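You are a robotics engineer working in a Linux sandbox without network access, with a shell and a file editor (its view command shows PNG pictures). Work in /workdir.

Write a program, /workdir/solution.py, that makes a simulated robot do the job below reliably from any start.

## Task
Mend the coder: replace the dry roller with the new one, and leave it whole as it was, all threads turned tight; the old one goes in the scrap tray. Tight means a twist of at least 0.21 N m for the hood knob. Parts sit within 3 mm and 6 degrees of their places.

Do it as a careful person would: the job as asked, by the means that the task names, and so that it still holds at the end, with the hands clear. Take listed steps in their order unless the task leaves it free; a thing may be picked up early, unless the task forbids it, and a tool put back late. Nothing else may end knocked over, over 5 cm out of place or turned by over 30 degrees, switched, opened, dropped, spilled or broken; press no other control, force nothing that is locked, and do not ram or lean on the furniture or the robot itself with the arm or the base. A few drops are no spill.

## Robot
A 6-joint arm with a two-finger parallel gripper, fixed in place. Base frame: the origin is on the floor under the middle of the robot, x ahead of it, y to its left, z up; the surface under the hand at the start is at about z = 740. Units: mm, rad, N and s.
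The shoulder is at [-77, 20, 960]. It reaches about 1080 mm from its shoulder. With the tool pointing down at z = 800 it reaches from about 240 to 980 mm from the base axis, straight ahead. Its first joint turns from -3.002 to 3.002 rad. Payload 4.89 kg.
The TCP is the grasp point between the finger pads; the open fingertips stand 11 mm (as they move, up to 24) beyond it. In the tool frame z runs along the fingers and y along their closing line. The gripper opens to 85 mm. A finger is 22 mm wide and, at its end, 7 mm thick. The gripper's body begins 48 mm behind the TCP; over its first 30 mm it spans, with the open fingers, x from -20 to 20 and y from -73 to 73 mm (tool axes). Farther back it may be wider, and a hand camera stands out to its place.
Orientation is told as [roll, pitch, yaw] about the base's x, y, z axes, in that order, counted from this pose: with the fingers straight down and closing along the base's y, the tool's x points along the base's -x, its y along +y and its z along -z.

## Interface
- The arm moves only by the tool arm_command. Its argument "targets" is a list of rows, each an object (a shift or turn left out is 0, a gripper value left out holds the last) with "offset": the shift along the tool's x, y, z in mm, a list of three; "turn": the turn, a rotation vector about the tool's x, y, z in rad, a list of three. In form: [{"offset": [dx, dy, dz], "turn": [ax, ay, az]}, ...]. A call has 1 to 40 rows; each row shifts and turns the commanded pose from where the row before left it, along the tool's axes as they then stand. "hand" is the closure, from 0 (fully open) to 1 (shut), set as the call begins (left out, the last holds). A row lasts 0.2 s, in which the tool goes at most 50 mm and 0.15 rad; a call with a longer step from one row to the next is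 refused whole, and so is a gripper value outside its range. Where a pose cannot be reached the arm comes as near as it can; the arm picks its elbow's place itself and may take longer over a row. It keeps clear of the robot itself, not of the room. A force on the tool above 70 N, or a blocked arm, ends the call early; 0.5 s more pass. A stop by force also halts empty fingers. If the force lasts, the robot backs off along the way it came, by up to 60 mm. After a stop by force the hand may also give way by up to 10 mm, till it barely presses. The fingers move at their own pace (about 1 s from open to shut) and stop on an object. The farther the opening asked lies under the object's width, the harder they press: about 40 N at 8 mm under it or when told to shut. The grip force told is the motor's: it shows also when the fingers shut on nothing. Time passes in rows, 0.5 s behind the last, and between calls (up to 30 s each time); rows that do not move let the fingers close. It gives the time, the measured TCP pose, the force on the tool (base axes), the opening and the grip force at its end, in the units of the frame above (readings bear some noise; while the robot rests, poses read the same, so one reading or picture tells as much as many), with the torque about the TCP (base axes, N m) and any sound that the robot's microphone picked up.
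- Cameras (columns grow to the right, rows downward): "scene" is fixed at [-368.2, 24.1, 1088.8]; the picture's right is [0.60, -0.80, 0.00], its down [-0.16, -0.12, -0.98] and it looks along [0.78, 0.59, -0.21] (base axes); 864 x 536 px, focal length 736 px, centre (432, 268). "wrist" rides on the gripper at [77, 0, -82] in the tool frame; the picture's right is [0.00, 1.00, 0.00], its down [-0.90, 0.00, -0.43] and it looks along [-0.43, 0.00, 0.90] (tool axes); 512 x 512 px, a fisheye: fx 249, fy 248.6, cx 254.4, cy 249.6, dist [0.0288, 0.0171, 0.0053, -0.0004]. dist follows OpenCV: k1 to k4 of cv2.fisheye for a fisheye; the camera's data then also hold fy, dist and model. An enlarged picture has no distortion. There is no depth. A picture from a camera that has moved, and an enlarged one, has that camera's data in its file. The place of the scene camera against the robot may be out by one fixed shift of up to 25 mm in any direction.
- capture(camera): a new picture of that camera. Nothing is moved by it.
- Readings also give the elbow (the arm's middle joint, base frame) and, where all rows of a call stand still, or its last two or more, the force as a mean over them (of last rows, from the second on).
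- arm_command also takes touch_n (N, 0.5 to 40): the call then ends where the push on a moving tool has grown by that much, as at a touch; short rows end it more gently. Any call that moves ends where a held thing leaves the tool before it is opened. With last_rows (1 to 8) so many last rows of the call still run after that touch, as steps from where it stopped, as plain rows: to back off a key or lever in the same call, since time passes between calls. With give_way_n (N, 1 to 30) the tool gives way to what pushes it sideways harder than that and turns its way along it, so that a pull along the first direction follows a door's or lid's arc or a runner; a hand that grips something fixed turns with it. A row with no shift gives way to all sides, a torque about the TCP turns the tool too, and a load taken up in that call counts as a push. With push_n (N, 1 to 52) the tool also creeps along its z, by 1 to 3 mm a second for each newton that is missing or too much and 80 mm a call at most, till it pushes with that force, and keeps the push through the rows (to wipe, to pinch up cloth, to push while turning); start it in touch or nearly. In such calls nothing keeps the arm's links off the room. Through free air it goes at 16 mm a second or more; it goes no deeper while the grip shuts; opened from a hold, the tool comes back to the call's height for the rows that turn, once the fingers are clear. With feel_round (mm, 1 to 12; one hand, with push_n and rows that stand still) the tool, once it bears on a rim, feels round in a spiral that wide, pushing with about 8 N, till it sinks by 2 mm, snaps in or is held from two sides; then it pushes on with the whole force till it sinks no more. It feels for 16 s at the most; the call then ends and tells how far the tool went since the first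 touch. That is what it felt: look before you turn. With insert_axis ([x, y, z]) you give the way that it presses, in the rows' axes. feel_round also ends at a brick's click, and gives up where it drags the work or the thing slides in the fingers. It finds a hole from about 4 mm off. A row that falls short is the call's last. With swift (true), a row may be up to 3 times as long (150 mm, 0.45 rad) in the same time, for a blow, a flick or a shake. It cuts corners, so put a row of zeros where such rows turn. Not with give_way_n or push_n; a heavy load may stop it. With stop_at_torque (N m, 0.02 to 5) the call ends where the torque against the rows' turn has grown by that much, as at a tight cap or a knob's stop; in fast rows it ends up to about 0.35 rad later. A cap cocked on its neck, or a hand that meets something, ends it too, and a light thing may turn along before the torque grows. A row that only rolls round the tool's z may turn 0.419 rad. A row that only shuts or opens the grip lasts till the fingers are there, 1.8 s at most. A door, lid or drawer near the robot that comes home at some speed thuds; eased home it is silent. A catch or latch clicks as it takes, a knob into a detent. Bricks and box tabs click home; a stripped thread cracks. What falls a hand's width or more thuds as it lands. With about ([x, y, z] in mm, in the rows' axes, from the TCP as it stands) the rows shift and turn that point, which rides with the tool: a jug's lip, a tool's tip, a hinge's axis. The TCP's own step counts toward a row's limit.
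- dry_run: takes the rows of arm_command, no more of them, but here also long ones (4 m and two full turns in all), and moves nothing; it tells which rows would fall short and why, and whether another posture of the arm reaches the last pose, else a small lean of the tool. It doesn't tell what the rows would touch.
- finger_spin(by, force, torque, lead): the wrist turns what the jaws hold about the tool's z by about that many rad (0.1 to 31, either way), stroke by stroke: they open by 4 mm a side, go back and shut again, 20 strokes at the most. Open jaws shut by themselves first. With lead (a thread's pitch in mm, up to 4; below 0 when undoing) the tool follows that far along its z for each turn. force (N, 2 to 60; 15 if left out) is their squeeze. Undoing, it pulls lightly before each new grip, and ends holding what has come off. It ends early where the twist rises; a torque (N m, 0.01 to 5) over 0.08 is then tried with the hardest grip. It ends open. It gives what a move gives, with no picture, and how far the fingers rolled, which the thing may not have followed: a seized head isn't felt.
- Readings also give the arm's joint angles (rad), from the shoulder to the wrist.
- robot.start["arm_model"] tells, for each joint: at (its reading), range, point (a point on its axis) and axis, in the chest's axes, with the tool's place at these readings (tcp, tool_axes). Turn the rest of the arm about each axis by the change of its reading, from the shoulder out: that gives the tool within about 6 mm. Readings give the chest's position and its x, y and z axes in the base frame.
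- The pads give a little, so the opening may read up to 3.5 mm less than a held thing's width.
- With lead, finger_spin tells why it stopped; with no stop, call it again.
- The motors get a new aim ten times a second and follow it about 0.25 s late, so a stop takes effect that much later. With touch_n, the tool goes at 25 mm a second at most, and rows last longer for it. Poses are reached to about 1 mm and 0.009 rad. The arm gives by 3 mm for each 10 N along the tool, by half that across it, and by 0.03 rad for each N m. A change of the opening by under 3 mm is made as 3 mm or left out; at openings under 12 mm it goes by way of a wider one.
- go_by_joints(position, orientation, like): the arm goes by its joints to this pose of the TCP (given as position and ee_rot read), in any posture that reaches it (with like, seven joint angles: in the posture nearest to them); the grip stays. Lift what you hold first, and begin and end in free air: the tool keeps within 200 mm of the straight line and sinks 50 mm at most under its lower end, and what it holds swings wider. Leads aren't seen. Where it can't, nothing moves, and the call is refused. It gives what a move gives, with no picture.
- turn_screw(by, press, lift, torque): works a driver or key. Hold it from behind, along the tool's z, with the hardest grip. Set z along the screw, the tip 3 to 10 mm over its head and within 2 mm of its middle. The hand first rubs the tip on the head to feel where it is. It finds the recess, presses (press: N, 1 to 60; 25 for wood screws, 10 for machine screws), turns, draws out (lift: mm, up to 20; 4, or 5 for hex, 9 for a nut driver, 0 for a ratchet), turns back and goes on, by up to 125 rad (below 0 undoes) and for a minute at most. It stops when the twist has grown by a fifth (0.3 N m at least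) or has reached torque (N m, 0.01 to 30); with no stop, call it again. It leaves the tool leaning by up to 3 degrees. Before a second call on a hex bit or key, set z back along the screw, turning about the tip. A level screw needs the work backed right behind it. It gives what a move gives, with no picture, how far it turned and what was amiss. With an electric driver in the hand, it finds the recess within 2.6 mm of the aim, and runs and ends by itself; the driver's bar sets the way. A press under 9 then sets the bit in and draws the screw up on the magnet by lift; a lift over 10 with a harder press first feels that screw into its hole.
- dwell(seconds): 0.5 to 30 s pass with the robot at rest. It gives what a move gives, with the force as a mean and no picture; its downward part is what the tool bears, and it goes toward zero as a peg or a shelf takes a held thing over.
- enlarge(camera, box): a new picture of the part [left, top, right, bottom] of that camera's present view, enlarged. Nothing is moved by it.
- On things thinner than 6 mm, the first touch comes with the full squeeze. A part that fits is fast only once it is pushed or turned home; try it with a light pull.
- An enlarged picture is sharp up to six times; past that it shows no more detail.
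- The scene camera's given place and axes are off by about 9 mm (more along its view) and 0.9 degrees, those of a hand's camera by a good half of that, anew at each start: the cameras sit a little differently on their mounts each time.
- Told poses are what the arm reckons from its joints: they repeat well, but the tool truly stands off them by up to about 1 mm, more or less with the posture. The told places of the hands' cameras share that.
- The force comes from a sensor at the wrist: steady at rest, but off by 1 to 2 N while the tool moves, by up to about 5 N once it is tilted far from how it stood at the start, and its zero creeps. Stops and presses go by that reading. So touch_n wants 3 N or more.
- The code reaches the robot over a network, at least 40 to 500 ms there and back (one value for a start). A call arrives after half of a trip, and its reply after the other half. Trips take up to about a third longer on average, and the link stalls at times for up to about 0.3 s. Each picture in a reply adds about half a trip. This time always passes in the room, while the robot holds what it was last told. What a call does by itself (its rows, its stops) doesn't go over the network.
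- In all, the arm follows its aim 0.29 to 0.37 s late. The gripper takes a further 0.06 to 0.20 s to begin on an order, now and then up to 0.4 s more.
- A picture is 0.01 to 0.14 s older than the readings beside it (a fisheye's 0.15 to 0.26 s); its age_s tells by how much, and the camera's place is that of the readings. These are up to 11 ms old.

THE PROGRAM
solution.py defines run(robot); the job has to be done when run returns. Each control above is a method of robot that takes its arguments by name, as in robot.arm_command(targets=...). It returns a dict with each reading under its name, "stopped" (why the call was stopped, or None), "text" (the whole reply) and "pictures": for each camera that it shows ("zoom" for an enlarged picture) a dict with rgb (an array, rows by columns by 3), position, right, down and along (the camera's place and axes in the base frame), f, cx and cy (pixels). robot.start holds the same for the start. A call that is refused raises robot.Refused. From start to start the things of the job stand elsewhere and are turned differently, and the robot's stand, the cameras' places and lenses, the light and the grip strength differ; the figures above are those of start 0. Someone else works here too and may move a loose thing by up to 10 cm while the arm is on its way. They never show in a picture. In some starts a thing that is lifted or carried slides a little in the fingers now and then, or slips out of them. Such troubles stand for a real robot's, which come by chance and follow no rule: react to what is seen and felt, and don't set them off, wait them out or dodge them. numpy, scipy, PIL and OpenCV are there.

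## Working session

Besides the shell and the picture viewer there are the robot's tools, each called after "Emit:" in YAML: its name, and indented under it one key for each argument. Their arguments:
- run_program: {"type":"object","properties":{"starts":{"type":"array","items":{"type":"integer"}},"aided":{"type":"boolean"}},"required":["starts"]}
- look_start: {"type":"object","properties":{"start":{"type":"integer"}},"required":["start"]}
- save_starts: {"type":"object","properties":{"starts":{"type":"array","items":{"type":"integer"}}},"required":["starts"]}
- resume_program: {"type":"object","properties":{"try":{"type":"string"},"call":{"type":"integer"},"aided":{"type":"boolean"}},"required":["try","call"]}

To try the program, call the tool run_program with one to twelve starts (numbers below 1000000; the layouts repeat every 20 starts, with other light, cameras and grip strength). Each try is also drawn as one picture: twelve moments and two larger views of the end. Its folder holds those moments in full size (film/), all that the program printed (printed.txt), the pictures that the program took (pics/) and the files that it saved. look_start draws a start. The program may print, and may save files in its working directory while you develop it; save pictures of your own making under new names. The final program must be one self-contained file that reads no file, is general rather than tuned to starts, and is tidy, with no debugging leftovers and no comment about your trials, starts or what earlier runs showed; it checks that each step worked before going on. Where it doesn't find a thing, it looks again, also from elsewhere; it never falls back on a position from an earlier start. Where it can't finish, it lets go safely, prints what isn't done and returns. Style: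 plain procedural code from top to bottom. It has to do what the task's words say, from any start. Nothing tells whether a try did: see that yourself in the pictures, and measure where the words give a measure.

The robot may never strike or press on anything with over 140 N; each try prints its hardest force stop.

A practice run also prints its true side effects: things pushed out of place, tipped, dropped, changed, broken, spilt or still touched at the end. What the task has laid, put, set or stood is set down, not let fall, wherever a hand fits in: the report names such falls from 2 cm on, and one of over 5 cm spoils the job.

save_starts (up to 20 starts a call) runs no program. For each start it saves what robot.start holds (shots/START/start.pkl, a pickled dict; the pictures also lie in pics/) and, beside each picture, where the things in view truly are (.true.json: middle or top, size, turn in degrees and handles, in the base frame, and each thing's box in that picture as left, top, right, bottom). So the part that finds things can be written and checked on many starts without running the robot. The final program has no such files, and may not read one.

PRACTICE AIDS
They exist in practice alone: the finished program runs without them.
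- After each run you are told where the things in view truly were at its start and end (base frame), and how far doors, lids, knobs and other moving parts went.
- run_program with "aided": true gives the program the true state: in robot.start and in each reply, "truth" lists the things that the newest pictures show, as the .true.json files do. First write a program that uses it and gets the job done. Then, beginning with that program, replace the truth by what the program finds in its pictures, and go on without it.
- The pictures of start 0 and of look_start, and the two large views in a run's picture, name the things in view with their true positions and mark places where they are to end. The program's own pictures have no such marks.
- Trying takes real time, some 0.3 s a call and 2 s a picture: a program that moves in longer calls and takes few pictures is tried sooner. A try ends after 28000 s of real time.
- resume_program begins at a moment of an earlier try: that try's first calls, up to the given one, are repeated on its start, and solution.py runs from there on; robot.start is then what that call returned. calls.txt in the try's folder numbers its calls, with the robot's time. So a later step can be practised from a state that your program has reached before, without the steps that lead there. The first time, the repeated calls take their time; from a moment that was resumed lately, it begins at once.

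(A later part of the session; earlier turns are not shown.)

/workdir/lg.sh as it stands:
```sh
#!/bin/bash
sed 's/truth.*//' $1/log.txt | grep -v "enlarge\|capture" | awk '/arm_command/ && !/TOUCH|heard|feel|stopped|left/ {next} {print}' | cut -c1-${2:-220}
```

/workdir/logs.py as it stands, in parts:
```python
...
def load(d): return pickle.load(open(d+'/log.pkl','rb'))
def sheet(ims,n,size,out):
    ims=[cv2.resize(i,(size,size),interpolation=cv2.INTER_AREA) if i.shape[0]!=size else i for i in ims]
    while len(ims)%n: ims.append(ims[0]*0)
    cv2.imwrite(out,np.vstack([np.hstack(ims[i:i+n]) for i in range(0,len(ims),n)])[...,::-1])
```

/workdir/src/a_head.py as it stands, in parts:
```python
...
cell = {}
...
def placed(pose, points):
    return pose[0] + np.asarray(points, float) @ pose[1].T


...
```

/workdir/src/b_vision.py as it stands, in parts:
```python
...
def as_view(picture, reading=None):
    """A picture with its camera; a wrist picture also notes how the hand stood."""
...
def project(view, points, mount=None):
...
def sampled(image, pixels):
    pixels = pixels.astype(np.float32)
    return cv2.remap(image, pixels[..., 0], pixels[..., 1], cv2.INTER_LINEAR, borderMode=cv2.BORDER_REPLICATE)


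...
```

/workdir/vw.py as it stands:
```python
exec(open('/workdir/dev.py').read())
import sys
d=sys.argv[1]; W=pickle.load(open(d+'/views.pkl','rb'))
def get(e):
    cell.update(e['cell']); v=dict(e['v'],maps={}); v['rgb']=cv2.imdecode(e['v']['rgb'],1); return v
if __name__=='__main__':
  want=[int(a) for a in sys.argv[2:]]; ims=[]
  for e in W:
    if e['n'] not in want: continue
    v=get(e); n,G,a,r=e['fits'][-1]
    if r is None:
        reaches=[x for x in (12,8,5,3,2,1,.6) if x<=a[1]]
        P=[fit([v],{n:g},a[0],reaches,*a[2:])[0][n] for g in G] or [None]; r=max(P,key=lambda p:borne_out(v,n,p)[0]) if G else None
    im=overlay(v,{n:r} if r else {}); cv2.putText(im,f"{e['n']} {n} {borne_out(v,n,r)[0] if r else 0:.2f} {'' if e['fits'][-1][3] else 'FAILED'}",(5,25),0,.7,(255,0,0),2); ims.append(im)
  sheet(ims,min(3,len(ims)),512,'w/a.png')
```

```bash
cd /workdir && ./lg.sh runs/018_start1 | awk '/put_on new/{f=1} f' | head -70
```

```text
put_on new roller
locate new roller
   patches -> [[593.0, 331.0, 763.0], [601.0, 218.0, 763.0], [752.0, 383.0, 763.0], [748.0, 597.0, 763.0], [834.0, 640.0, 763.0], [1031.0, 709.0, 763.0]]
   fit new roller 1 from [593.3 332.9 756.4][0. 0. 0.] -> [591.7 331.  756.4][ 0.2 -0.   0. ] 0.92 0.0s
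   fit new roller 1 from [591.7 331.  756.4][ 0.2 -0.   0. ] -> [591.2 330.3 756.4][ 1.1 -0.   0. ] 0.92 0.0s
take new roller [591.2 330.3 756.4][ 1.1 -0.   0. ]
   choose_grip -> [6.81,0]
   fit new roller 1 from [591.2 330.3 756.4][ 1.1 -0.   0. ] -> [591.3 330.2 756.5][ 0.4 -0.   0. ] 0.92 0.0s
   fit new roller 1 from [591.3 330.2 756.5][ 0.4 -0.   0. ] -> [591.4 329.9 756.5][ 0.4 -0.   0. ] 0.92 0.0s
      150 arm_command {'touch_n': 4} t 411.3 [590.7, 329.9, 795.5] [-0.002, 0.0, 0.527] F [-0.9, -0.9, 1.9] T [0.05, -0.05, 0.01] w 60.3 j7 -0.187 ['stopped in row 3: TOUCH']
!! take the hand touched something on its way to the new roller
!! put_on the hand touched something on its way to the new roller
put_on new roller
locate new roller
   fit new roller 1 from [591.2 330.3 756.4][ 1.1 -0.   0. ] -> [591.4 330.4 756.4][ 1.9 -0.   0. ] 0.92 0.0s
take new roller [591.4 330.4 756.4][ 1.9 -0.   0. ]
   choose_grip -> [2.36,0]
   fit new roller 1 from [591.4 330.4 756.4][ 1.9 -0.   0. ] -> [589.9 330.5 756.5][ 2.5 -0.   0. ] 0.81 0.1s
   fit new roller 1 from [589.9 330.5 756.5][ 2.5 -0.   0. ] -> [590.  330.4 756.5][ 3.1 -0.   0. ] 0.83 0.0s
      162 arm_command {'touch_n': 4} t 428.8 [590.0, 330.4, 795.4] [-0.003, 0.0, 2.354] F [-0.7, -0.3, 1.6] T [-0.01, -0.1, -0.04] w 60.3 j7 -2.014 ['stopped in row 3: TOUCH']
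!! take the hand touched something on its way to the new roller
!! put_on the hand touched something on its way to the new roller
put_on new roller
locate new roller
   fit new roller 1 from [591.4 330.4 756.4][ 1.9 -0.   0. ] -> [591.5 330.2 756.4][ 2.2 -0.   0. ] 0.91 0.0s
take new roller [591.5 330.2 756.4][ 2.2 -0.   0. ]
   choose_grip -> [1.05,-0.30]
   fit new roller 1 from [591.5 330.2 756.4][ 2.2 -0.   0. ] -> [591.1 330.3 756.5][ 3.3 -0.   0. ] 0.94 0.0s
   fit new roller 1 from [591.1 330.3 756.5][ 3.3 -0.   0. ] -> [591.2 330.6 756.5][ 4.6 -0.   0. ] 0.88 0.0s
      174 arm_command {'touch_n': 4} t 447.6 [587.9, 324.7, 779.0] [-0.002, -0.3, 1.044] F [-0.5, -0.6, 0.5] T [0.0, 0.0, -0.03] w 60.3 j7 -0.773 ['stopped in row 5: TOUCH']
!! take the hand touched something on its way to the new roller
!! put_on the hand touched something on its way to the new roller
put_on new roller
locate new roller
   fit new roller 1 from [591.5 330.2 756.4][ 2.2 -0.   0. ] -> [591.3 330.3 756.5][ 2.2 -0.1  0. ] 0.92 0.0s
take new roller [591.3 330.3 756.5][ 2.2 -0.1  0. ]
   choose_grip -> [5.24,0]
   fit new roller 1 from [591.3 330.3 756.5][ 2.2 -0.1  0. ] -> [590.7 329.  756.5][ 3.7 -0.1  0. ] 0.97 0.0s
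   fit new roller 1 from [590.7 329.  756.5][ 3.7 -0.1  0. ] -> [590.9 329.1 756.5][ 4.9 -0.1  0. ] 0.91 0.0s
      186 arm_command {'touch_n': 4} t 465.9 [591.1, 328.8, 795.3] [0.0, 0.002, -1.049] F [-0.8, 0.2, 1.6] T [-0.04, -0.06, -0.02] w 60.3 j7 1.386 ['stopped in row 3: TOUCH']
!! take the hand touched something on its way to the new roller
!! put_on the hand touched something on its way to the new roller
put_on new roller
locate new roller
   fit new roller 1 from [591.3 330.3 756.5][ 2.2 -0.1  0. ] -> [591.4 330.  756.5][ 2.2 -0.1  0. ] 0.92 0.0s
take new roller [591.4 330.  756.5][ 2.2 -0.1  0. ]
   choose_grip -> [1.83,0]
   fit new roller 1 from [591.4 330.  756.5][ 2.2 -0.1  0. ] -> [590.4 330.7 756.5][ 2.  -0.1  0. ] 0.87 0.0s
   fit new roller 1 from [590.4 330.7 756.5][ 2.  -0.1  0. ] -> [590.3 330.6 756.5][ 1.7 -0.1  0. ] 0.86 0.0s
      198 arm_command {'touch_n': 4} t 485.1 [590.5, 330.9, 795.5] [-0.003, 0.002, 1.831] F [-0.8, -0.2, 1.8] T [0.0, -0.06, -0.01] w 60.3 j7 -1.489 ['stopped in row 3: TOUCH']
!! take the hand touched something on its way to the new roller
!! put_on the hand touched something on its way to the new roller
put_on new roller
locate new roller
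   fit new roller 1 from [591.4 330.  756.5][ 2.2 -0.1  0. ] -> [591.4 330.6 756.5][ 2.7 -0.1  0.1] 0.91 0.1s
take new roller [591.4 330.6 756.5][ 2.7 -0.1  0.1]
   choose_grip -> [6.28,0]
   fit new roller 1 from [591.4 330.6 756.5][ 2.7 -0.1  0.1] -> [591.2 329.6 756.5][ 2.9 -0.1  0.1] 0.93 0.1s
   fit new roller 1 from [591.2 329.6 756.5][ 2.9 -0.1  0.1] -> [591.1 329.6 756.5][ 3.7 -0.1  0.1] 0.91 0.0s
      210 arm_command {'touch_n': 4} t 502.7 [591.0, 329.6, 795.2] [0.001, 0.002, 0.0] F [-0.9, -0.8, 2.1] T [0.04, -0.07, 0.0] w 60.3 j7 0.339 ['stopped in row 3: TOUCH']
!! take the hand touched something on its way to the new roller
!! put_on the hand touched something on its way to the new roller
put_on new roller
locate new roller
   fit new roller 1 from [591.4 330.6 756.5][ 2.7 -0.1  0.1] -> [591.2 330.6 756.5][ 2.7 -0.1  0.1] 0.92 0.1s
take new roller [591.2 330.6 756.5][ 2.7 -0.1  0.1]
   choose_grip -> [5.76,0]
   fit new roller 1 from [591.2 330.6 756.5][ 2.7 -0.1  0.1] -> [591.1 329.4 756.5][ 2.3 -0.1  0.1] 0.89 0.0s
   fit new roller 1 from [591.1 329.4 756.5][ 2.3 -0.1  0.1] -> [591.2 329.1 756.5][ 1.7 -0.1  0.1] 0.84 0.0s
      222 arm_command {'touch_n': 4} t 520.7 [591.1, 329.3, 795.5] [0.002, 0.002, -0.524] F [-0.4, 0.2, 0.6] T [-0.04, -0.05, -0.02] w 60.3 j7 0.862 ['stopped in row 3: TOUCH']
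```

View /workdir/runs/018_start1/film.png

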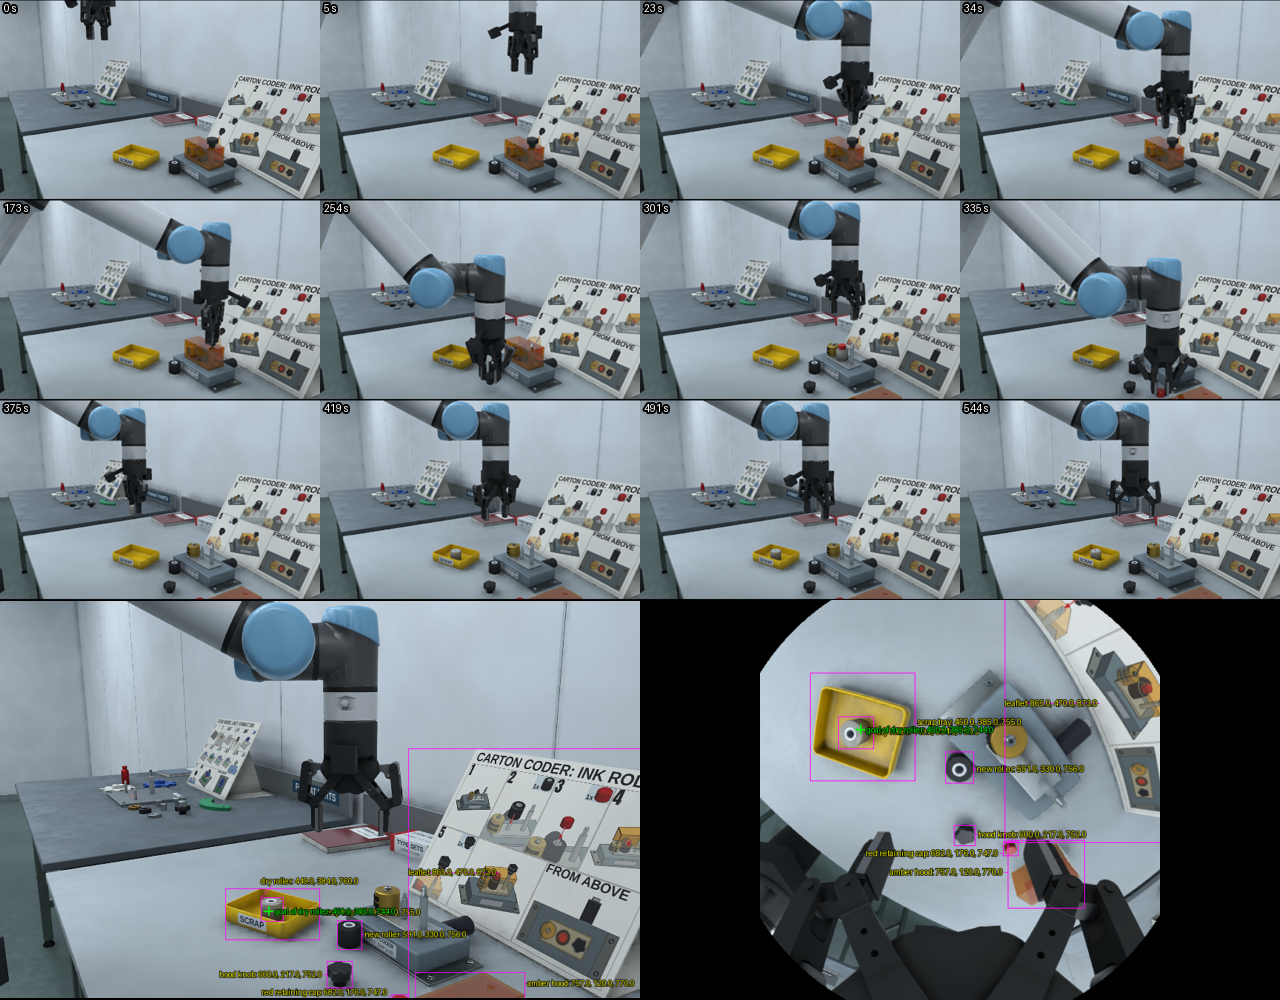

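```bash
cd /workdir && cat > t10.py <<'EOF'
import sys; sys.argv=['','runs/018_start1']
exec(open('vw.py').read().split("if __name__")[0])
print([(e['n'],e['fits'][-1][0],e['v'].get('model')) for e in W])
ims=[]
for n in (144,146,148,158):
  for e in W:
    if e['n']==n:
        v=get(e)
        for z in (36,):
            g=np.stack(np.meshgrid(np.arange(-150,150,.5),np.arange(150,-150,-.5)),-1); P=placed(cell['coder'],np.concatenate([g,np.full(g.shape[:2]+(1,),z)],-1))
            im=sampled(v['rgb'],project(v,P))
            for k in range(-150,151,50): cv2.line(im,(300+2*k,0),(300+2*k,600),(0,255,0),1); cv2.line(im,(0,300+2*k),(600,300+2*k),(0,255,0),1)
            ims.append(im)
sheet(ims,2,600,'w/a.png')
EOF
python t10.py; grep -n "capture\|enlarge" runs/018_start1/log.txt | sed 's/truth.*//' | sed -n 50,70p
```

```text
[(7, 'knob', None), (22, 'knob', None), (25, 'knob', None), (27, 'knob', None), (29, 'knob', None), (39, 'knob', None), (43, 'knob', None), (45, 'knob', None), (51, 'hood', None), (54, 'hood', None), (56, 'hood', 'fisheye'), (58, 'hood', 'fisheye'), (64, 'hood', 'fisheye'), (68, 'hood', 'fisheye'), (70, 'hood', 'fisheye'), (76, 'cap', None), (79, 'cap', None), (81, 'cap', None), (83, 'cap', None), (89, 'cap', None), (93, 'cap', None), (95, 'cap', None), (102, 'tray', None), (103, 'tray', None), (106, 'tray', None), (109, 'dry roller', None), (112, 'dry roller', None), (114, 'dry roller', None), (116, 'dry roller', None), (122, 'tray', None), (124, 'dry roller', None), (126, 'dry roller', None), (132, 'tray', None), (135, 'dry roller', None), (139, 'new roller', None), (142, 'new roller', None), (147, 'new roller', None), (149, 'new roller', None), (154, 'new roller', None), (159, 'new roller', None), (161, 'new roller', None), (166, 'new roller', None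), (171, 'new roller', None), (173, 'new roller', None), (178, 'new roller', None), (183, 'new roller', None), (185, 'new roller', None), (190, 'new roller', None), (195, 'new roller', None), (197, 'new roller', None), (202, 'new roller', None), (207, 'new roller', None), (209, 'new roller', None), (214, 'new roller', None), (219, 'new roller', None), (221, 'new roller', None), (226, 'new roller', None), (231, 'new roller', None), (233, 'new roller', None)]
224:      154 enlarge [215, 171, 297, 252] 
227:      155 capture  
231:      159 enlarge [197, 187, 313, 303] 
234:      161 enlarge [185, 198, 325, 338] 
243:      166 enlarge [214, 171, 296, 253] 
246:      167 capture  
250:      171 enlarge [197, 187, 312, 303] 
253:      173 enlarge [186, 200, 325, 339] 
262:      178 enlarge [215, 171, 296, 252] 
265:      179 capture  
269:      183 enlarge [197, 187, 313, 302] 
272:      185 enlarge [185, 198, 325, 337] 
281:      190 enlarge [214, 170, 295, 252] 
284:      191 capture  
288:      195 enlarge [198, 188, 313, 303] 
291:      197 enlarge [185, 199, 324, 338] 
300:      202 enlarge [215, 171, 296, 252] 
303:      203 capture  
307:      207 enlarge [197, 187, 313, 302] 
310:      209 enlarge [185, 199, 324, 338] 
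319:      214 enlarge [214, 171, 296, 252] Traceback (most recent call last):
  File "/workdir/t10.py", line 14, in <module>
    sheet(ims,2,600,'w/a.png')
    ~~~~~^^^^^^^^^^^^^^^^^^^^^
  File "/workdir/logs.py", line 6, in sheet
    cv2.imwrite(out,np.vstack([np.hstack(ims[i:i+n]) for i in range(0,len(ims),n)])[...,::-1])
                    ~~~~~~~~~^^^^^^^^^^^^^^^^^^^^^^^^^^^^^^^^^^^^^^^^^^^^^^^^^^^^^^
    return _nx.concatenate(arrs, 0, dtype=dtype, casting=casting)
           ~~~~~~~~~~~~~~~^^^^^^^^^^^^^^^^^^^^^^^^^^^^^^^^^^^^^^^
ValueError: need at least one array to concatenate
```

```bash
cd /workdir && ls runs/018_start1/pics | sed -n '1,6p;150,170p'; cat runs/018_start1/pics/$(ls runs/018_start1/pics | grep wrist.json | tail -1); cat runs/018_start1/calls.txt | sed -n 140,160p; cat logs.py
```

```text
000_scene.json
000_scene.png
000_wrist.json
000_wrist.png
001_scene.json
001_scene.png
244_zoom.png
249_zoom.json
249_zoom.png
250_wrist.json
250_wrist.png
254_zoom.json
254_zoom.png
256_zoom.json
256_zoom.png
{"position": [537.0, 275.5, 1007.8], "right": [-0.7044, 0.7098, 0.0028], "down": [0.6418, 0.6353, 0.4296], "along": [0.3032, 0.3044, -0.903], "f": 249.0, "cx": 254.4, "cy": 249.6, "fy": 248.6, "dist": [0.0288, 0.0171, 0.0053, -0.0004], "model": "fisheye", "age_s": 0.211}140 397.3 s dry_run
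141 399.4 s arm_command
142 399.5 s enlarge
143 399.9 s capture
144 400.3 s dry_run
145 401.9 s arm_command
146 406.4 s arm_command
147 406.6 s enlarge
148 409.3 s arm_command
149 409.5 s enlarge
150 411.3 s arm_command
151 413.1 s arm_command
152 413.3 s dry_run
153 414.9 s arm_command
154 415.1 s enlarge
155 415.4 s capture
156 415.8 s dry_run
157 419.4 s arm_command
158 423.9 s arm_command
159 424.1 s enlarge
160 426.8 s arm_command
import pickle,glob,numpy as np,cv2
def load(d): return pickle.load(open(d+'/log.pkl','rb'))
def sheet(ims,n,size,out):
    ims=[cv2.resize(i,(size,size),interpolation=cv2.INTER_AREA) if i.shape[0]!=size else i for i in ims]
    while len(ims)%n: ims.append(ims[0]*0)
    cv2.imwrite(out,np.vstack([np.hstack(ims[i:i+n]) for i in range(0,len(ims),n)])[...,::-1])
```

```bash
cd /workdir && cat > t10.py <<'EOF'
import sys,json; sys.argv=['','runs/018_start1']
exec(open('vw.py').read().split("if __name__")[0])
get(W[-1]); print(cell['coder'])
fs=sorted(glob.glob(d+'/pics/*_wrist.png'))
print([f[-13:-10] for f in fs])
def pv(f):
    j=json.load(open(f[:-3]+'json')); j={k:np.array(x) if isinstance(x,list) else x for k,x in j.items()}
    v=as_view(dict(j,rgb=cv2.imread(f)[...,::-1].copy())); v['tool']=None; return v
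ims=[]
for f in fs[-9:-7]:
    v=pv(f)
    for z in (0,36):
            g=np.stack(np.meshgrid(np.arange(-150,150,.5),np.arange(150,-150,-.5)),-1); P=placed(cell['coder'],np.concatenate([g,np.full(g.shape[:2]+(1,),z)],-1))
            im=sampled(v['rgb'],project(v,P))
            for k in range(-150,151,50): cv2.line(im,(300+2*k,0),(300+2*k,600),(0,255,0),1); cv2.line(im,(0,300+2*k),(600,300+2*k),(0,255,0),1)
            ims.append(im)
sheet(ims,2,600,'w/a.png')
EOF
python t10.py
```

```text
(array([674.79, 342.82, 740.92]), array([[ 0.71,  0.71,  0.  ],
       [-0.71,  0.71,  0.  ],
       [ 0.  ,  0.  ,  1.  ]]))
['000', '004', '049', '067', '069', '076', '077', '080', '082', '104', '116', '156', '161', '173', '186', '199', '212', '224', '237', '250']
```

View /workdir/w/a.png

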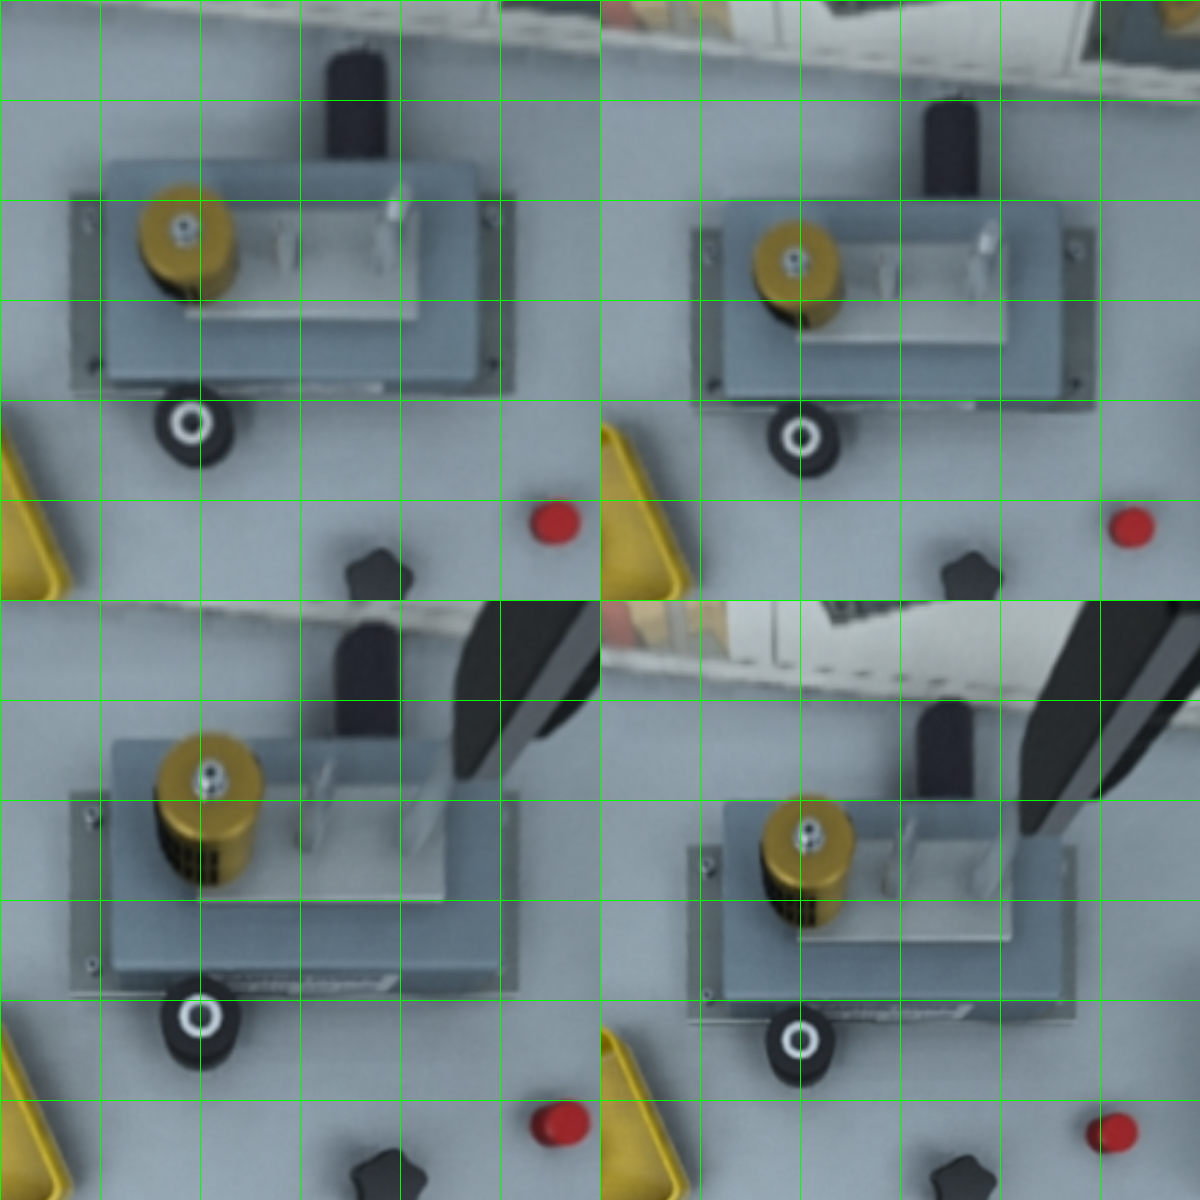

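```bash
cd /workdir && for s in 10 12 19; do echo "=== $s"; ./lg.sh runs/018_start$s 200 | grep -B9 -A9 -m3 '^!! \(take\|park\|seat\|lower\|put_on the knob\)' | cut -c1-190; done
```

```text
=== 10
   felt_top -> 828.92
put_on hood
locate hood
   fit hood 1 from [570.5 -59.4 770. ][-0.2  0.   0. ] -> [571.2 -59.  770. ][-0.1 -0.  -0. ] 0.98 0.0s
take hood [571.2 -59.  770. ][-0.1 -0.  -0. ]
   choose_grip -> [-0.00,0]
   fit hood 1 from [571.2 -59.  770. ][-0.1 -0.  -0. ] -> None  0.0s
   fit hood 1 from [571.2 -59.  770. ][-0.1 -0.  -0. ] -> None  0.0s
   fit hood 1 from [571.2 -59.  770. ][-0.1 -0.  -0. ] -> None  0.0s
!! take the hood is no longer where it was
!! put_on the hood is no longer where it was
put_on hood
locate hood
   fit hood 1 from [571.2 -59.  770. ][-0.1 -0.  -0. ] -> None  0.0s
   fit hood 1 from [571.2 -59.  770. ][-0.1 -0.  -0. ] -> None  0.0s
   fit hood 1 from [571.2 -59.  770. ][-0.1 -0.  -0. ] -> None  0.0s
   patches -> [[553.0, -7.0, 782.0]]
   fit hood 18 from [556.3  -4.2 770. ][0. 0. 0.] -> [548.9 -10.9 770.1][-2.2 -0.  -0. ] 0.98 0.5s
   fit hood 1 from [548.9 -10.9 770.1][-2.2 -0.  -0. ] -> [549.3 -10.7 770. ][-2.2 -0.  -0. ] 1.00 0.0s
=== 12
   choose_grip -> [-0.01,0]
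   fit hood 1 from [435.9 671.  805.9][-0.4 -0.   0. ] -> [436.1 669.7 806. ][-0.4 -0.  -0. ] 0.88 0.0s
   fit hood 1 from [436.1 669.7 806. ][-0.4 -0.  -0. ] -> [436.1 669.6 806. ][-0.4 -0.  -0. ] 0.89 0.0s
   fit hood 1 from [436.1 669.6 806. ][-0.4 -0.  -0. ] -> [434.9 669.6 806.1][-0.1 -0.  -0. ] 0.82 0.0s
park
   fit hood 1 from [435.9 668.4 900.7][90.1 -0.2 -0.2] -> [436.3 667.4 901.5][89.7 -0.6 -0.2] 0.90 0.0s
   hold True [ 2.5 -0.8 23.1] lean 0.0
lower_onto [646.9  566.9  739.92] 0 1.56
      67 arm_command {} t 285.3 [645.8, 568.8, 925.2] [0.003, -0.002, 1.562] F [0.09, -0.64, -0.31] T [-0.01, -0.11, -0.01] w 48.3 j7 -0.956 ['heard: thud', 'stopped in row 8: the held thing
!! lower_onto the hood slipped out of the fingers
!! park the hood slipped out of the fingers
!! take_off the hood slipped out of the fingers
take_off hood
locate hood
   fit hood 1 from [646.5 566.3 902.1][89.7 -0.7  0.2] -> None  0.0s
   fit hood 1 from [646.5 566.3 902.1][89.7 -0.7  0.2] -> None  0.0s
   fit hood 1 from [646.5 566.3 902.1][89.7 -0.7  0.2] -> None  0.0s
   patches -> [[646.0, 574.0, 782.0]]
   fit hood 18 from [645.8 578.5 769.9][0. 0. 0.] -> [646.2 568.  769.9][89. -0. -0.] 0.93 0.4s
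take_off cap
locate cap
=== 19
put_on hood
locate hood
   fit hood 1 from [ 451.4 -416.   770.3][-44.9  -0.    0. ] -> [ 452.3 -417.2  770.3][-45.  -0.  -0.] 0.92 0.0s
take hood [ 452.3 -417.2  770.3][-45.  -0.  -0.]
   choose_grip -> [-0.79,0]
   fit hood 1 from [ 452.3 -417.2  770.3][-45.  -0.  -0.] -> [ 452.  -417.3  770.5][-45.  -0.  -0.] 0.89 0.0s
   fit hood 1 from [ 452.  -417.3  770.5][-45.  -0.  -0.] -> None  0.1s
   fit hood 1 from [ 452.  -417.3  770.5][-45.  -0.  -0.] -> None  0.0s
   fit hood 1 from [ 452.  -417.3  770.5][-45.  -0.  -0.] -> None  0.0s
!! take the hood is no longer where it was
!! put_on the hood is no longer where it was
put_on hood
locate hood
   fit hood 1 from [ 452.3 -417.2  770.3][-45.  -0.  -0.] -> None  0.0s
   fit hood 1 from [ 452.3 -417.2  770.3][-45.  -0.  -0.] -> None  0.0s
   fit hood 1 from [ 452.3 -417.2  770.3][-45.  -0.  -0.] -> None  0.0s
   patches -> [[359.0, -392.0, 782.0]]
   fit hood 18 from [ 356.9 -393.8  770.3][0. 0. 0.] -> [ 362.4 -389.2  770.4][-45.3   0.    0. ] 0.98 0.4s
   fit hood 1 from [ 362.4 -389.2  770.4][-45.3   0.    0. ] -> [ 363.4 -389.8  770.4][-45.2  -0.    0. ] 0.92 0.0s
--
   fit knob 6 from [ 352.3 -720.4  752.3][0. 0. 0.] -> None  0.2s
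   fit knob 6 from [ 424.3 -725.1  752.3][0. 0. 0.] -> None  0.2s
   fit knob 6 from [ 396.1 -848.4  752.3][0. 0. 0.] -> None  0.2s
   fit knob 6 from [ 356.4 -871.9  752.3][0. 0. 0.] -> None  0.2s
   fit knob 6 from [ 313.9 -909.6  752.3][0. 0. 0.] -> None  0.1s
   fit knob 6 from [ 342.1 -930.   752.3][0. 0. 0.] -> None  0.1s
   fit knob 6 from [ 673.6 -751.3  752.3][0. 0. 0.] -> None  0.2s
   fit knob 6 from [ 743.8 -863.3  752.3][0. 0. 0.] -> None  0.1s
   fit knob 216 from [ 352.3 -720.4  752.3][0. 0. 0.] -> [ 353.9 -665.8  856.9][-104.5  177.4 -114.4] 0.92 4.5s
!! put_on the knob is not on its seat
put_on knob
locate knob
   fit knob 1 from [ 353.5 -665.2  848.3][-135.    0.    0.] -> None  0.1s
   fit knob 1 from [ 353.5 -665.2  848.3][-135.    0.    0.] -> None  0.0s
   fit knob 1 from [ 353.5 -665.2  848.3][-135.    0.    0.] -> None  0.0s
   patches -> [[313.0, -903.0, 757.0], [550.0, -836.0, 757.0], [590.0, -923.0, 757.0], [390.0, -704.0, 757.0], [427.0, -725.0, 757.0]]
   fit knob 6 from [ 392.  -705.4  752.3][0. 0. 0.] -> None  0.2s
   fit knob 6 from [ 429.9 -727.1  752.3][0. 0. 0.] -> None  0.2s
   fit knob 6 from [ 313.1 -909.   752.3][0. 0. 0.] -> None  0.2s
```

```bash
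cd /workdir && ./lg.sh runs/018_start19 260 | awk '/put_on knob/{f=1} f' | grep -v "fit knob 6" | head -90; grep -n "hood" runs/018_start19/log.txt | grep truth | sed "s/.*\(('amber hoo[^)]*)\).*/\1/" | uniq | tail -12
```

```text
put_on knob
locate knob
   fit knob 1 from [ 286.7 -537.9  752.3][ 2.7  0.  -0. ] -> [ 287.  -538.2  752.3][ 3.  0. -0.] 0.79 0.1s
take knob [ 287.  -538.2  752.3][ 3.  0. -0.]
   choose_grip -> [-0.79,0]
   fit knob 1 from [ 287.  -538.2  752.3][ 3.  0. -0.] -> [ 287.1 -537.8  752.3][ 3.3  0.  -0. ] 0.78 0.1s
   fit knob 1 from [ 287.1 -537.8  752.3][ 3.3  0.  -0. ] -> [ 287.4 -538.   752.3][ 3.6  0.  -0. ] 0.84 0.1s
   fit knob 1 from [ 287.4 -538.   752.3][ 3.6  0.  -0. ] -> [ 287.8 -538.3  752.3][ 4.6  0.  -0. ] 0.79 0.1s
seat knob
   fit knob 1 from [ 287.8 -538.9  907.5][ 4.6 -0.   0.2] -> [ 287.  -538.7  908.3][3.9 0.  0.2] 0.82 0.1s
   hold True [-0.2 -0.  17.2] lean 0.0
   seating_pose -> [[ 353.44 -665.    872.49],[-0.79,0.00]]
   fit knob 1 from [ 353.4 -665.   874.8][ 3.9 -0.   0.1] -> [ 353.4 -665.1  874.7][ 3.4 -0.   0.2] 0.85 0.0s
   hold True [-0.3 -0.1 17.3] lean 0.0
   seating_pose -> [[ 353.41 -664.93  872.63],[-0.79,0.00]]
      267 arm_command {'touch_n': 5} t 588.6 [354.3, -665.0, 873.7] [-0.002, -0.002, -0.78] F [-1.0, -0.8, 0.2] T [0.07, -0.19, 0.05] w 32.5 j7 -0.559 ['stopped in row 4: TOUCH']
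tighten_knob
      270 finger_spin {'by': 25, 'force': 20, 'lead': 1.25, 'torque': 0.35} t 660.9 [353.7, -664.6, 871.7] [-0.005, -0.007, 2.367] F [0.15, 0.18, -0.3] T [-0.01, 0.0, 0.01] w 48.4 j7 2.576 ['fingers rolled: 18.85', 'strokes: 7']
      272 finger_spin {'by': 25, 'force': 20, 'lead': 1.25, 'torque': 0.35} t 729.1 [353.9, -664.3, 868.1] [-0.007, -0.009, 2.374] F [-0.5, 0.5, 0.2] T [-0.06, -0.07, 0.0] w 48.4 j7 2.567 ['fingers rolled: 15.708', 'strokes: 6']
      274 finger_spin {'by': 25, 'force': 20, 'lead': 1.25, 'torque': 0.35} t 767.4 [353.9, -664.3, 867.6] [-0.002, -0.008, -1.539] F [-0.07, 0.1, 0.11] T [-0.01, -0.03, 0.0] w 48.7 j7 0.201 ['fingers rolled: 3.491', 'strokes: 4', 'stopped: the twist at the wr
   fit knob 1 from [ 353.5 -665.2  848.3][-135.    0.    0.] -> None  0.0s
   fit knob 1 from [ 353.5 -665.2  848.3][-135.    0.    0.] -> None  0.0s
   fit knob 1 from [ 353.5 -665.2  848.3][-135.    0.    0.] -> None  0.0s
   patches -> [[315.0, -903.0, 757.0], [352.0, -718.0, 757.0], [342.0, -923.0, 757.0], [356.0, -866.0, 757.0], [395.0, -843.0, 757.0], [423.0, -722.0, 757.0], [668.0, -748.0, 757.0], [736.0, -858.0, 757.0], [758.0, -868.0, 757.0]]
   fit knob 216 from [ 352.3 -720.4  752.3][0. 0. 0.] -> [ 353.9 -665.8  856.9][-104.5  177.4 -114.4] 0.92 4.5s
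!! put_on the knob is not on its seat
put_on knob
locate knob
   fit knob 1 from [ 353.5 -665.2  848.3][-135.    0.    0.] -> None  0.1s
   fit knob 1 from [ 353.5 -665.2  848.3][-135.    0.    0.] -> None  0.0s
   fit knob 1 from [ 353.5 -665.2  848.3][-135.    0.    0.] -> None  0.0s
   patches -> [[313.0, -903.0, 757.0], [550.0, -836.0, 757.0], [590.0, -923.0, 757.0], [390.0, -704.0, 757.0], [427.0, -725.0, 757.0]]
   fit knob 216 from [ 392.  -705.4  752.3][0. 0. 0.] -> [ 354.  -665.4  847.7][-25.1   3.   69.2] 0.93 5.7s
take knob [ 354.  -665.4  847.7][-25.1   3.   69.2]
   choose_grip -> [-0.79,0]
   fit knob 1 from [ 354.  -665.4  847.7][-25.1   3.   69.2] -> [ 354.  -665.4  847.7][-25.2   3.   69.2] 0.92 0.1s
   fit knob 1 from [ 354.  -665.4  847.7][-25.2   3.   69.2] -> [ 354.4 -665.8  847.8][-25.6   3.   69.1] 0.96 0.1s
   fit knob 1 from [ 354.4 -665.8  847.8][-25.6   3.   69.1] -> None  0.0s
   fit knob 1 from [ 354.4 -665.8  847.8][-25.6   3.   69.1] -> [ 354.1 -664.9  849.3][-56.5   0.9 101.7] 0.88 0.0s
      304 finger_spin {'by': -25, 'force': 20, 'lead': -1.25} t 864.6 [353.8, -664.6, 867.7] [0.0, -0.009, 1.337] F [-0.02, 0.65, 0.23] T [-0.09, 0.02, 0.01] w 48.4 j7 -2.679 ['fingers rolled: -11.537', 'strokes: 6']
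      306 finger_spin {'by': -25, 'force': 20, 'lead': -1.25} t 931.9 [353.8, -664.5, 871.3] [-0.008, 0.0, 1.339] F [0.1, -0.03, 0.05] T [0.0, 0.05, 0.01] w 47.7 j7 -2.681 ['fingers rolled: -12.566', 'strokes: 5']
      308 finger_spin {'by': -25, 'force': 20, 'lead': -1.25} t 999.1 [353.9, -664.5, 873.9] [0.003, -0.014, 1.332] F [-0.2, -0.26, 0.75] T [0.06, -0.02, 0.0] w 47.7 j7 -2.672 ['fingers rolled: -12.566', 'strokes: 5']
      310 finger_spin {'by': -25, 'force': 20, 'lead': -1.25} t 1019.9 [353.8, -664.3, 878.5] [0.0, -0.005, 1.33] F [0.2, -0.4, 0.2] T [0.06, 0.02, 0.0] w 31.6 j7 -2.672 ['fingers rolled: -3.142', 'strokes: 2', 'stopped: it has come off its thread and is still
seat knob
   fit knob 1 from [ 354.1 -664.4  909.4][166.2   0.   -0.3] -> [ 353.6 -664.7  908.6][151.   -0.    0.2] 0.85 0.0s
   hold True [ 0.5  0.4 17.1] lean 0.0
   seating_pose -> [[ 353.63 -665.78  872.42],[-0.79,0.00]]
   fit knob 1 from [ 353.2 -665.7  875.3][30.   0.2  0.4] -> [ 353.  -666.2  875.3][29.8  0.3  0.8] 0.86 0.1s
   hold True [ 0.3 -0.1 17.1] lean 0.0
   seating_pose -> [[ 353.79 -665.27  872.44],[-0.79,0.00]]
   fit knob 1 from [ 353.7 -665.2  875.2][29.3  0.3  0.7] -> [ 353.7 -665.2  875.4][-39.2   1.1  68.3] 0.85 0.1s
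   hold True [ 0.2 -0.1 16.9] lean 0.0
   seating_pose -> [[ 353.78 -665.26  872.18],[-0.79,0.00]]
      320 arm_command {'touch_n': 5} t 1035.5 [354.2, -664.9, 873.7] [0.0, -0.002, -0.782] F [-0.3, -0.5, 1.3] T [-0.04, -0.17, 0.03] w 31.6 j7 -0.559 ['stopped in row 4: TOUCH']
tighten_knob
      323 finger_spin {'by': 25, 'force': 20, 'lead': 1.25, 'torque': 0.35} t 1107.8 [353.9, -664.6, 871.0] [0.009, -0.011, 2.356] F [-0.13, -0.68, 0.19] T [0.13, -0.06, 0.0] w 47.7 j7 2.592 ['fingers rolled: 18.85', 'strokes: 7']
      325 finger_spin {'by': 25, 'force': 20, 'lead': 1.25, 'torque': 0.35} t 1175.5 [353.8, -664.2, 868.1] [0.01, -0.004, 2.362] F [-0.17, -0.71, 0.86] T [0.11, -0.05, 0.0] w 47.7 j7 2.585 ['fingers rolled: 15.708', 'strokes: 6']
      327 finger_spin {'by': 25, 'force': 20, 'lead': 1.25, 'torque': 0.35} t 1214.0 [354.1, -664.7, 865.8] [0.0, -0.004, -1.445] F [-0.31, -0.24, 0.34] T [0.05, -0.08, 0.02] w 47.7 j7 0.106 ['fingers rolled: 3.56', 'strokes: 4', 'stopped: the twist at the wri
   fit knob 1 from [ 353.5 -665.2  848.3][-135.    0.    0.] -> [ 353.6 -665.5  848.3][-151.9   -0.     0. ] 0.82 0.0s
      333 arm_command {'touch_n': 4} t 1223.0 [353.7, -665.7, 883.9] [0.0, -0.004, -1.445] F [0.1, -0.4, 1.8] T [0.06, -0.03, 0.03] w 0.0 j7 0.105 ['stopped in row 6: TOUCH']
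   felt_top -> 860.22
('amber hoo', [379.0, -639.0, 806.0], -135.0, 0)
('amber hoo', [378.0, -639.0, 901.0], -45.0, 0)
('amber hoo', [451.0, -417.0, 901.0], -45.0, 0)
('amber hoo', [451.0, -416.0, 794.0], -45.0, 0)
('amber hoo', [451.0, -416.0, 770.0], -45.0, 0)
('amber hoo', [363.0, -389.0, 770.0], -45.0, 0)
('amber hoo', [363.0, -389.0, 901.0], -45.0, 0)
('amber hoo', [378.0, -640.0, 885.0], -135.0, 0)
('amber hoo', [379.0, -639.0, 885.0], -135.0, 0)
('amber hoo', [379.0, -640.0, 806.0], -135.0, 0)
```

```bash
cd /workdir; ls -l --time-style=full-iso runs/018_start*/log.txt runs/018_start*/solution.py | awk '{print $7,$9}'; grep -m1 "truth \[" runs/018_start12/log.txt | cut -c1-600; python - <<'EOF'
import json,glob
print(open(glob.glob('/workdir/shots/0/*/*wrist.true.json')[0] if glob.glob('/workdir/shots/0/*/*wrist.true.json') else glob.glob('/workdir/shots/0/*.true.json')[0]).read()[:1500])
EOF
```

```text
02:22:06.502995275 runs/018_start1/log.txt
02:17:57.949479577 runs/018_start1/solution.py
02:23:46.297166959 runs/018_start10/log.txt
02:17:48.229340449 runs/018_start10/solution.py
02:24:04.606594474 runs/018_start12/log.txt
02:17:48.670864253 runs/018_start12/solution.py
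02:24:09.318570966 runs/018_start17/log.txt
02:17:59.779444143 runs/018_start17/solution.py
02:27:29.203867346 runs/018_start19/log.txt
02:17:46.598186167 runs/018_start19/solution.py
02:23:46.994571968 runs/018_start7/log.txt
02:17:48.653610510 runs/018_start7/solution.py
      1 capture  truth [('new rolle', [258.0, 737.0, 756.0], -81.0, 0), ('amber hoo', [434.0, 670.0, 806.0], 0.0, 0), ('red retai', [428.0, 670.0, 822.0], 0.0, 0), ('hood knob', [470.0, 670.0, 848.0], 0.0, 0), ('dry rolle', [428.0, 670.0, 798.0], 0.0, 0)]
{"time_s": 0.0, "things": [{"name": "new roller", "centre": [535.0, 526.0, 756.0], "size": [36.0, 36.0, 32.0], "yaw": 106.0, "tilt": 0, "foot_top_z": [740.0, 772.0], "box": [237, 359, 250, 374]}, {"name": "amber hood", "centre": [384.0, 620.0, 806.0], "size": [112.0, 56.0, 60.0], "yaw": 0.0, "tilt": 0, "foot_top_z": [776.0, 836.0], "box": [267, 319, 296, 369]}, {"name": "hood knob", "centre": [420.0, 620.0, 848.0], "size": [33.0, 33.0, 24.0], "yaw": 0.0, "tilt": 0, "foot_top_z": [836.0, 860.0], "box": [274, 361, 288, 376]}, {"name": "scrap tray", "top": [65.0, 576.0, 744.0], "size": [120.0, 90.0], "yaw": 38.0}, {"name": "scrap tray", "centre": [65.0, 576.0, 755.0], "size": [130.0, 100.0, 30.0], "yaw": 38.0, "tilt": 0, "foot_top_z": [740.0, 770.0], "box": [226, 168, 306, 247]}]}
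```

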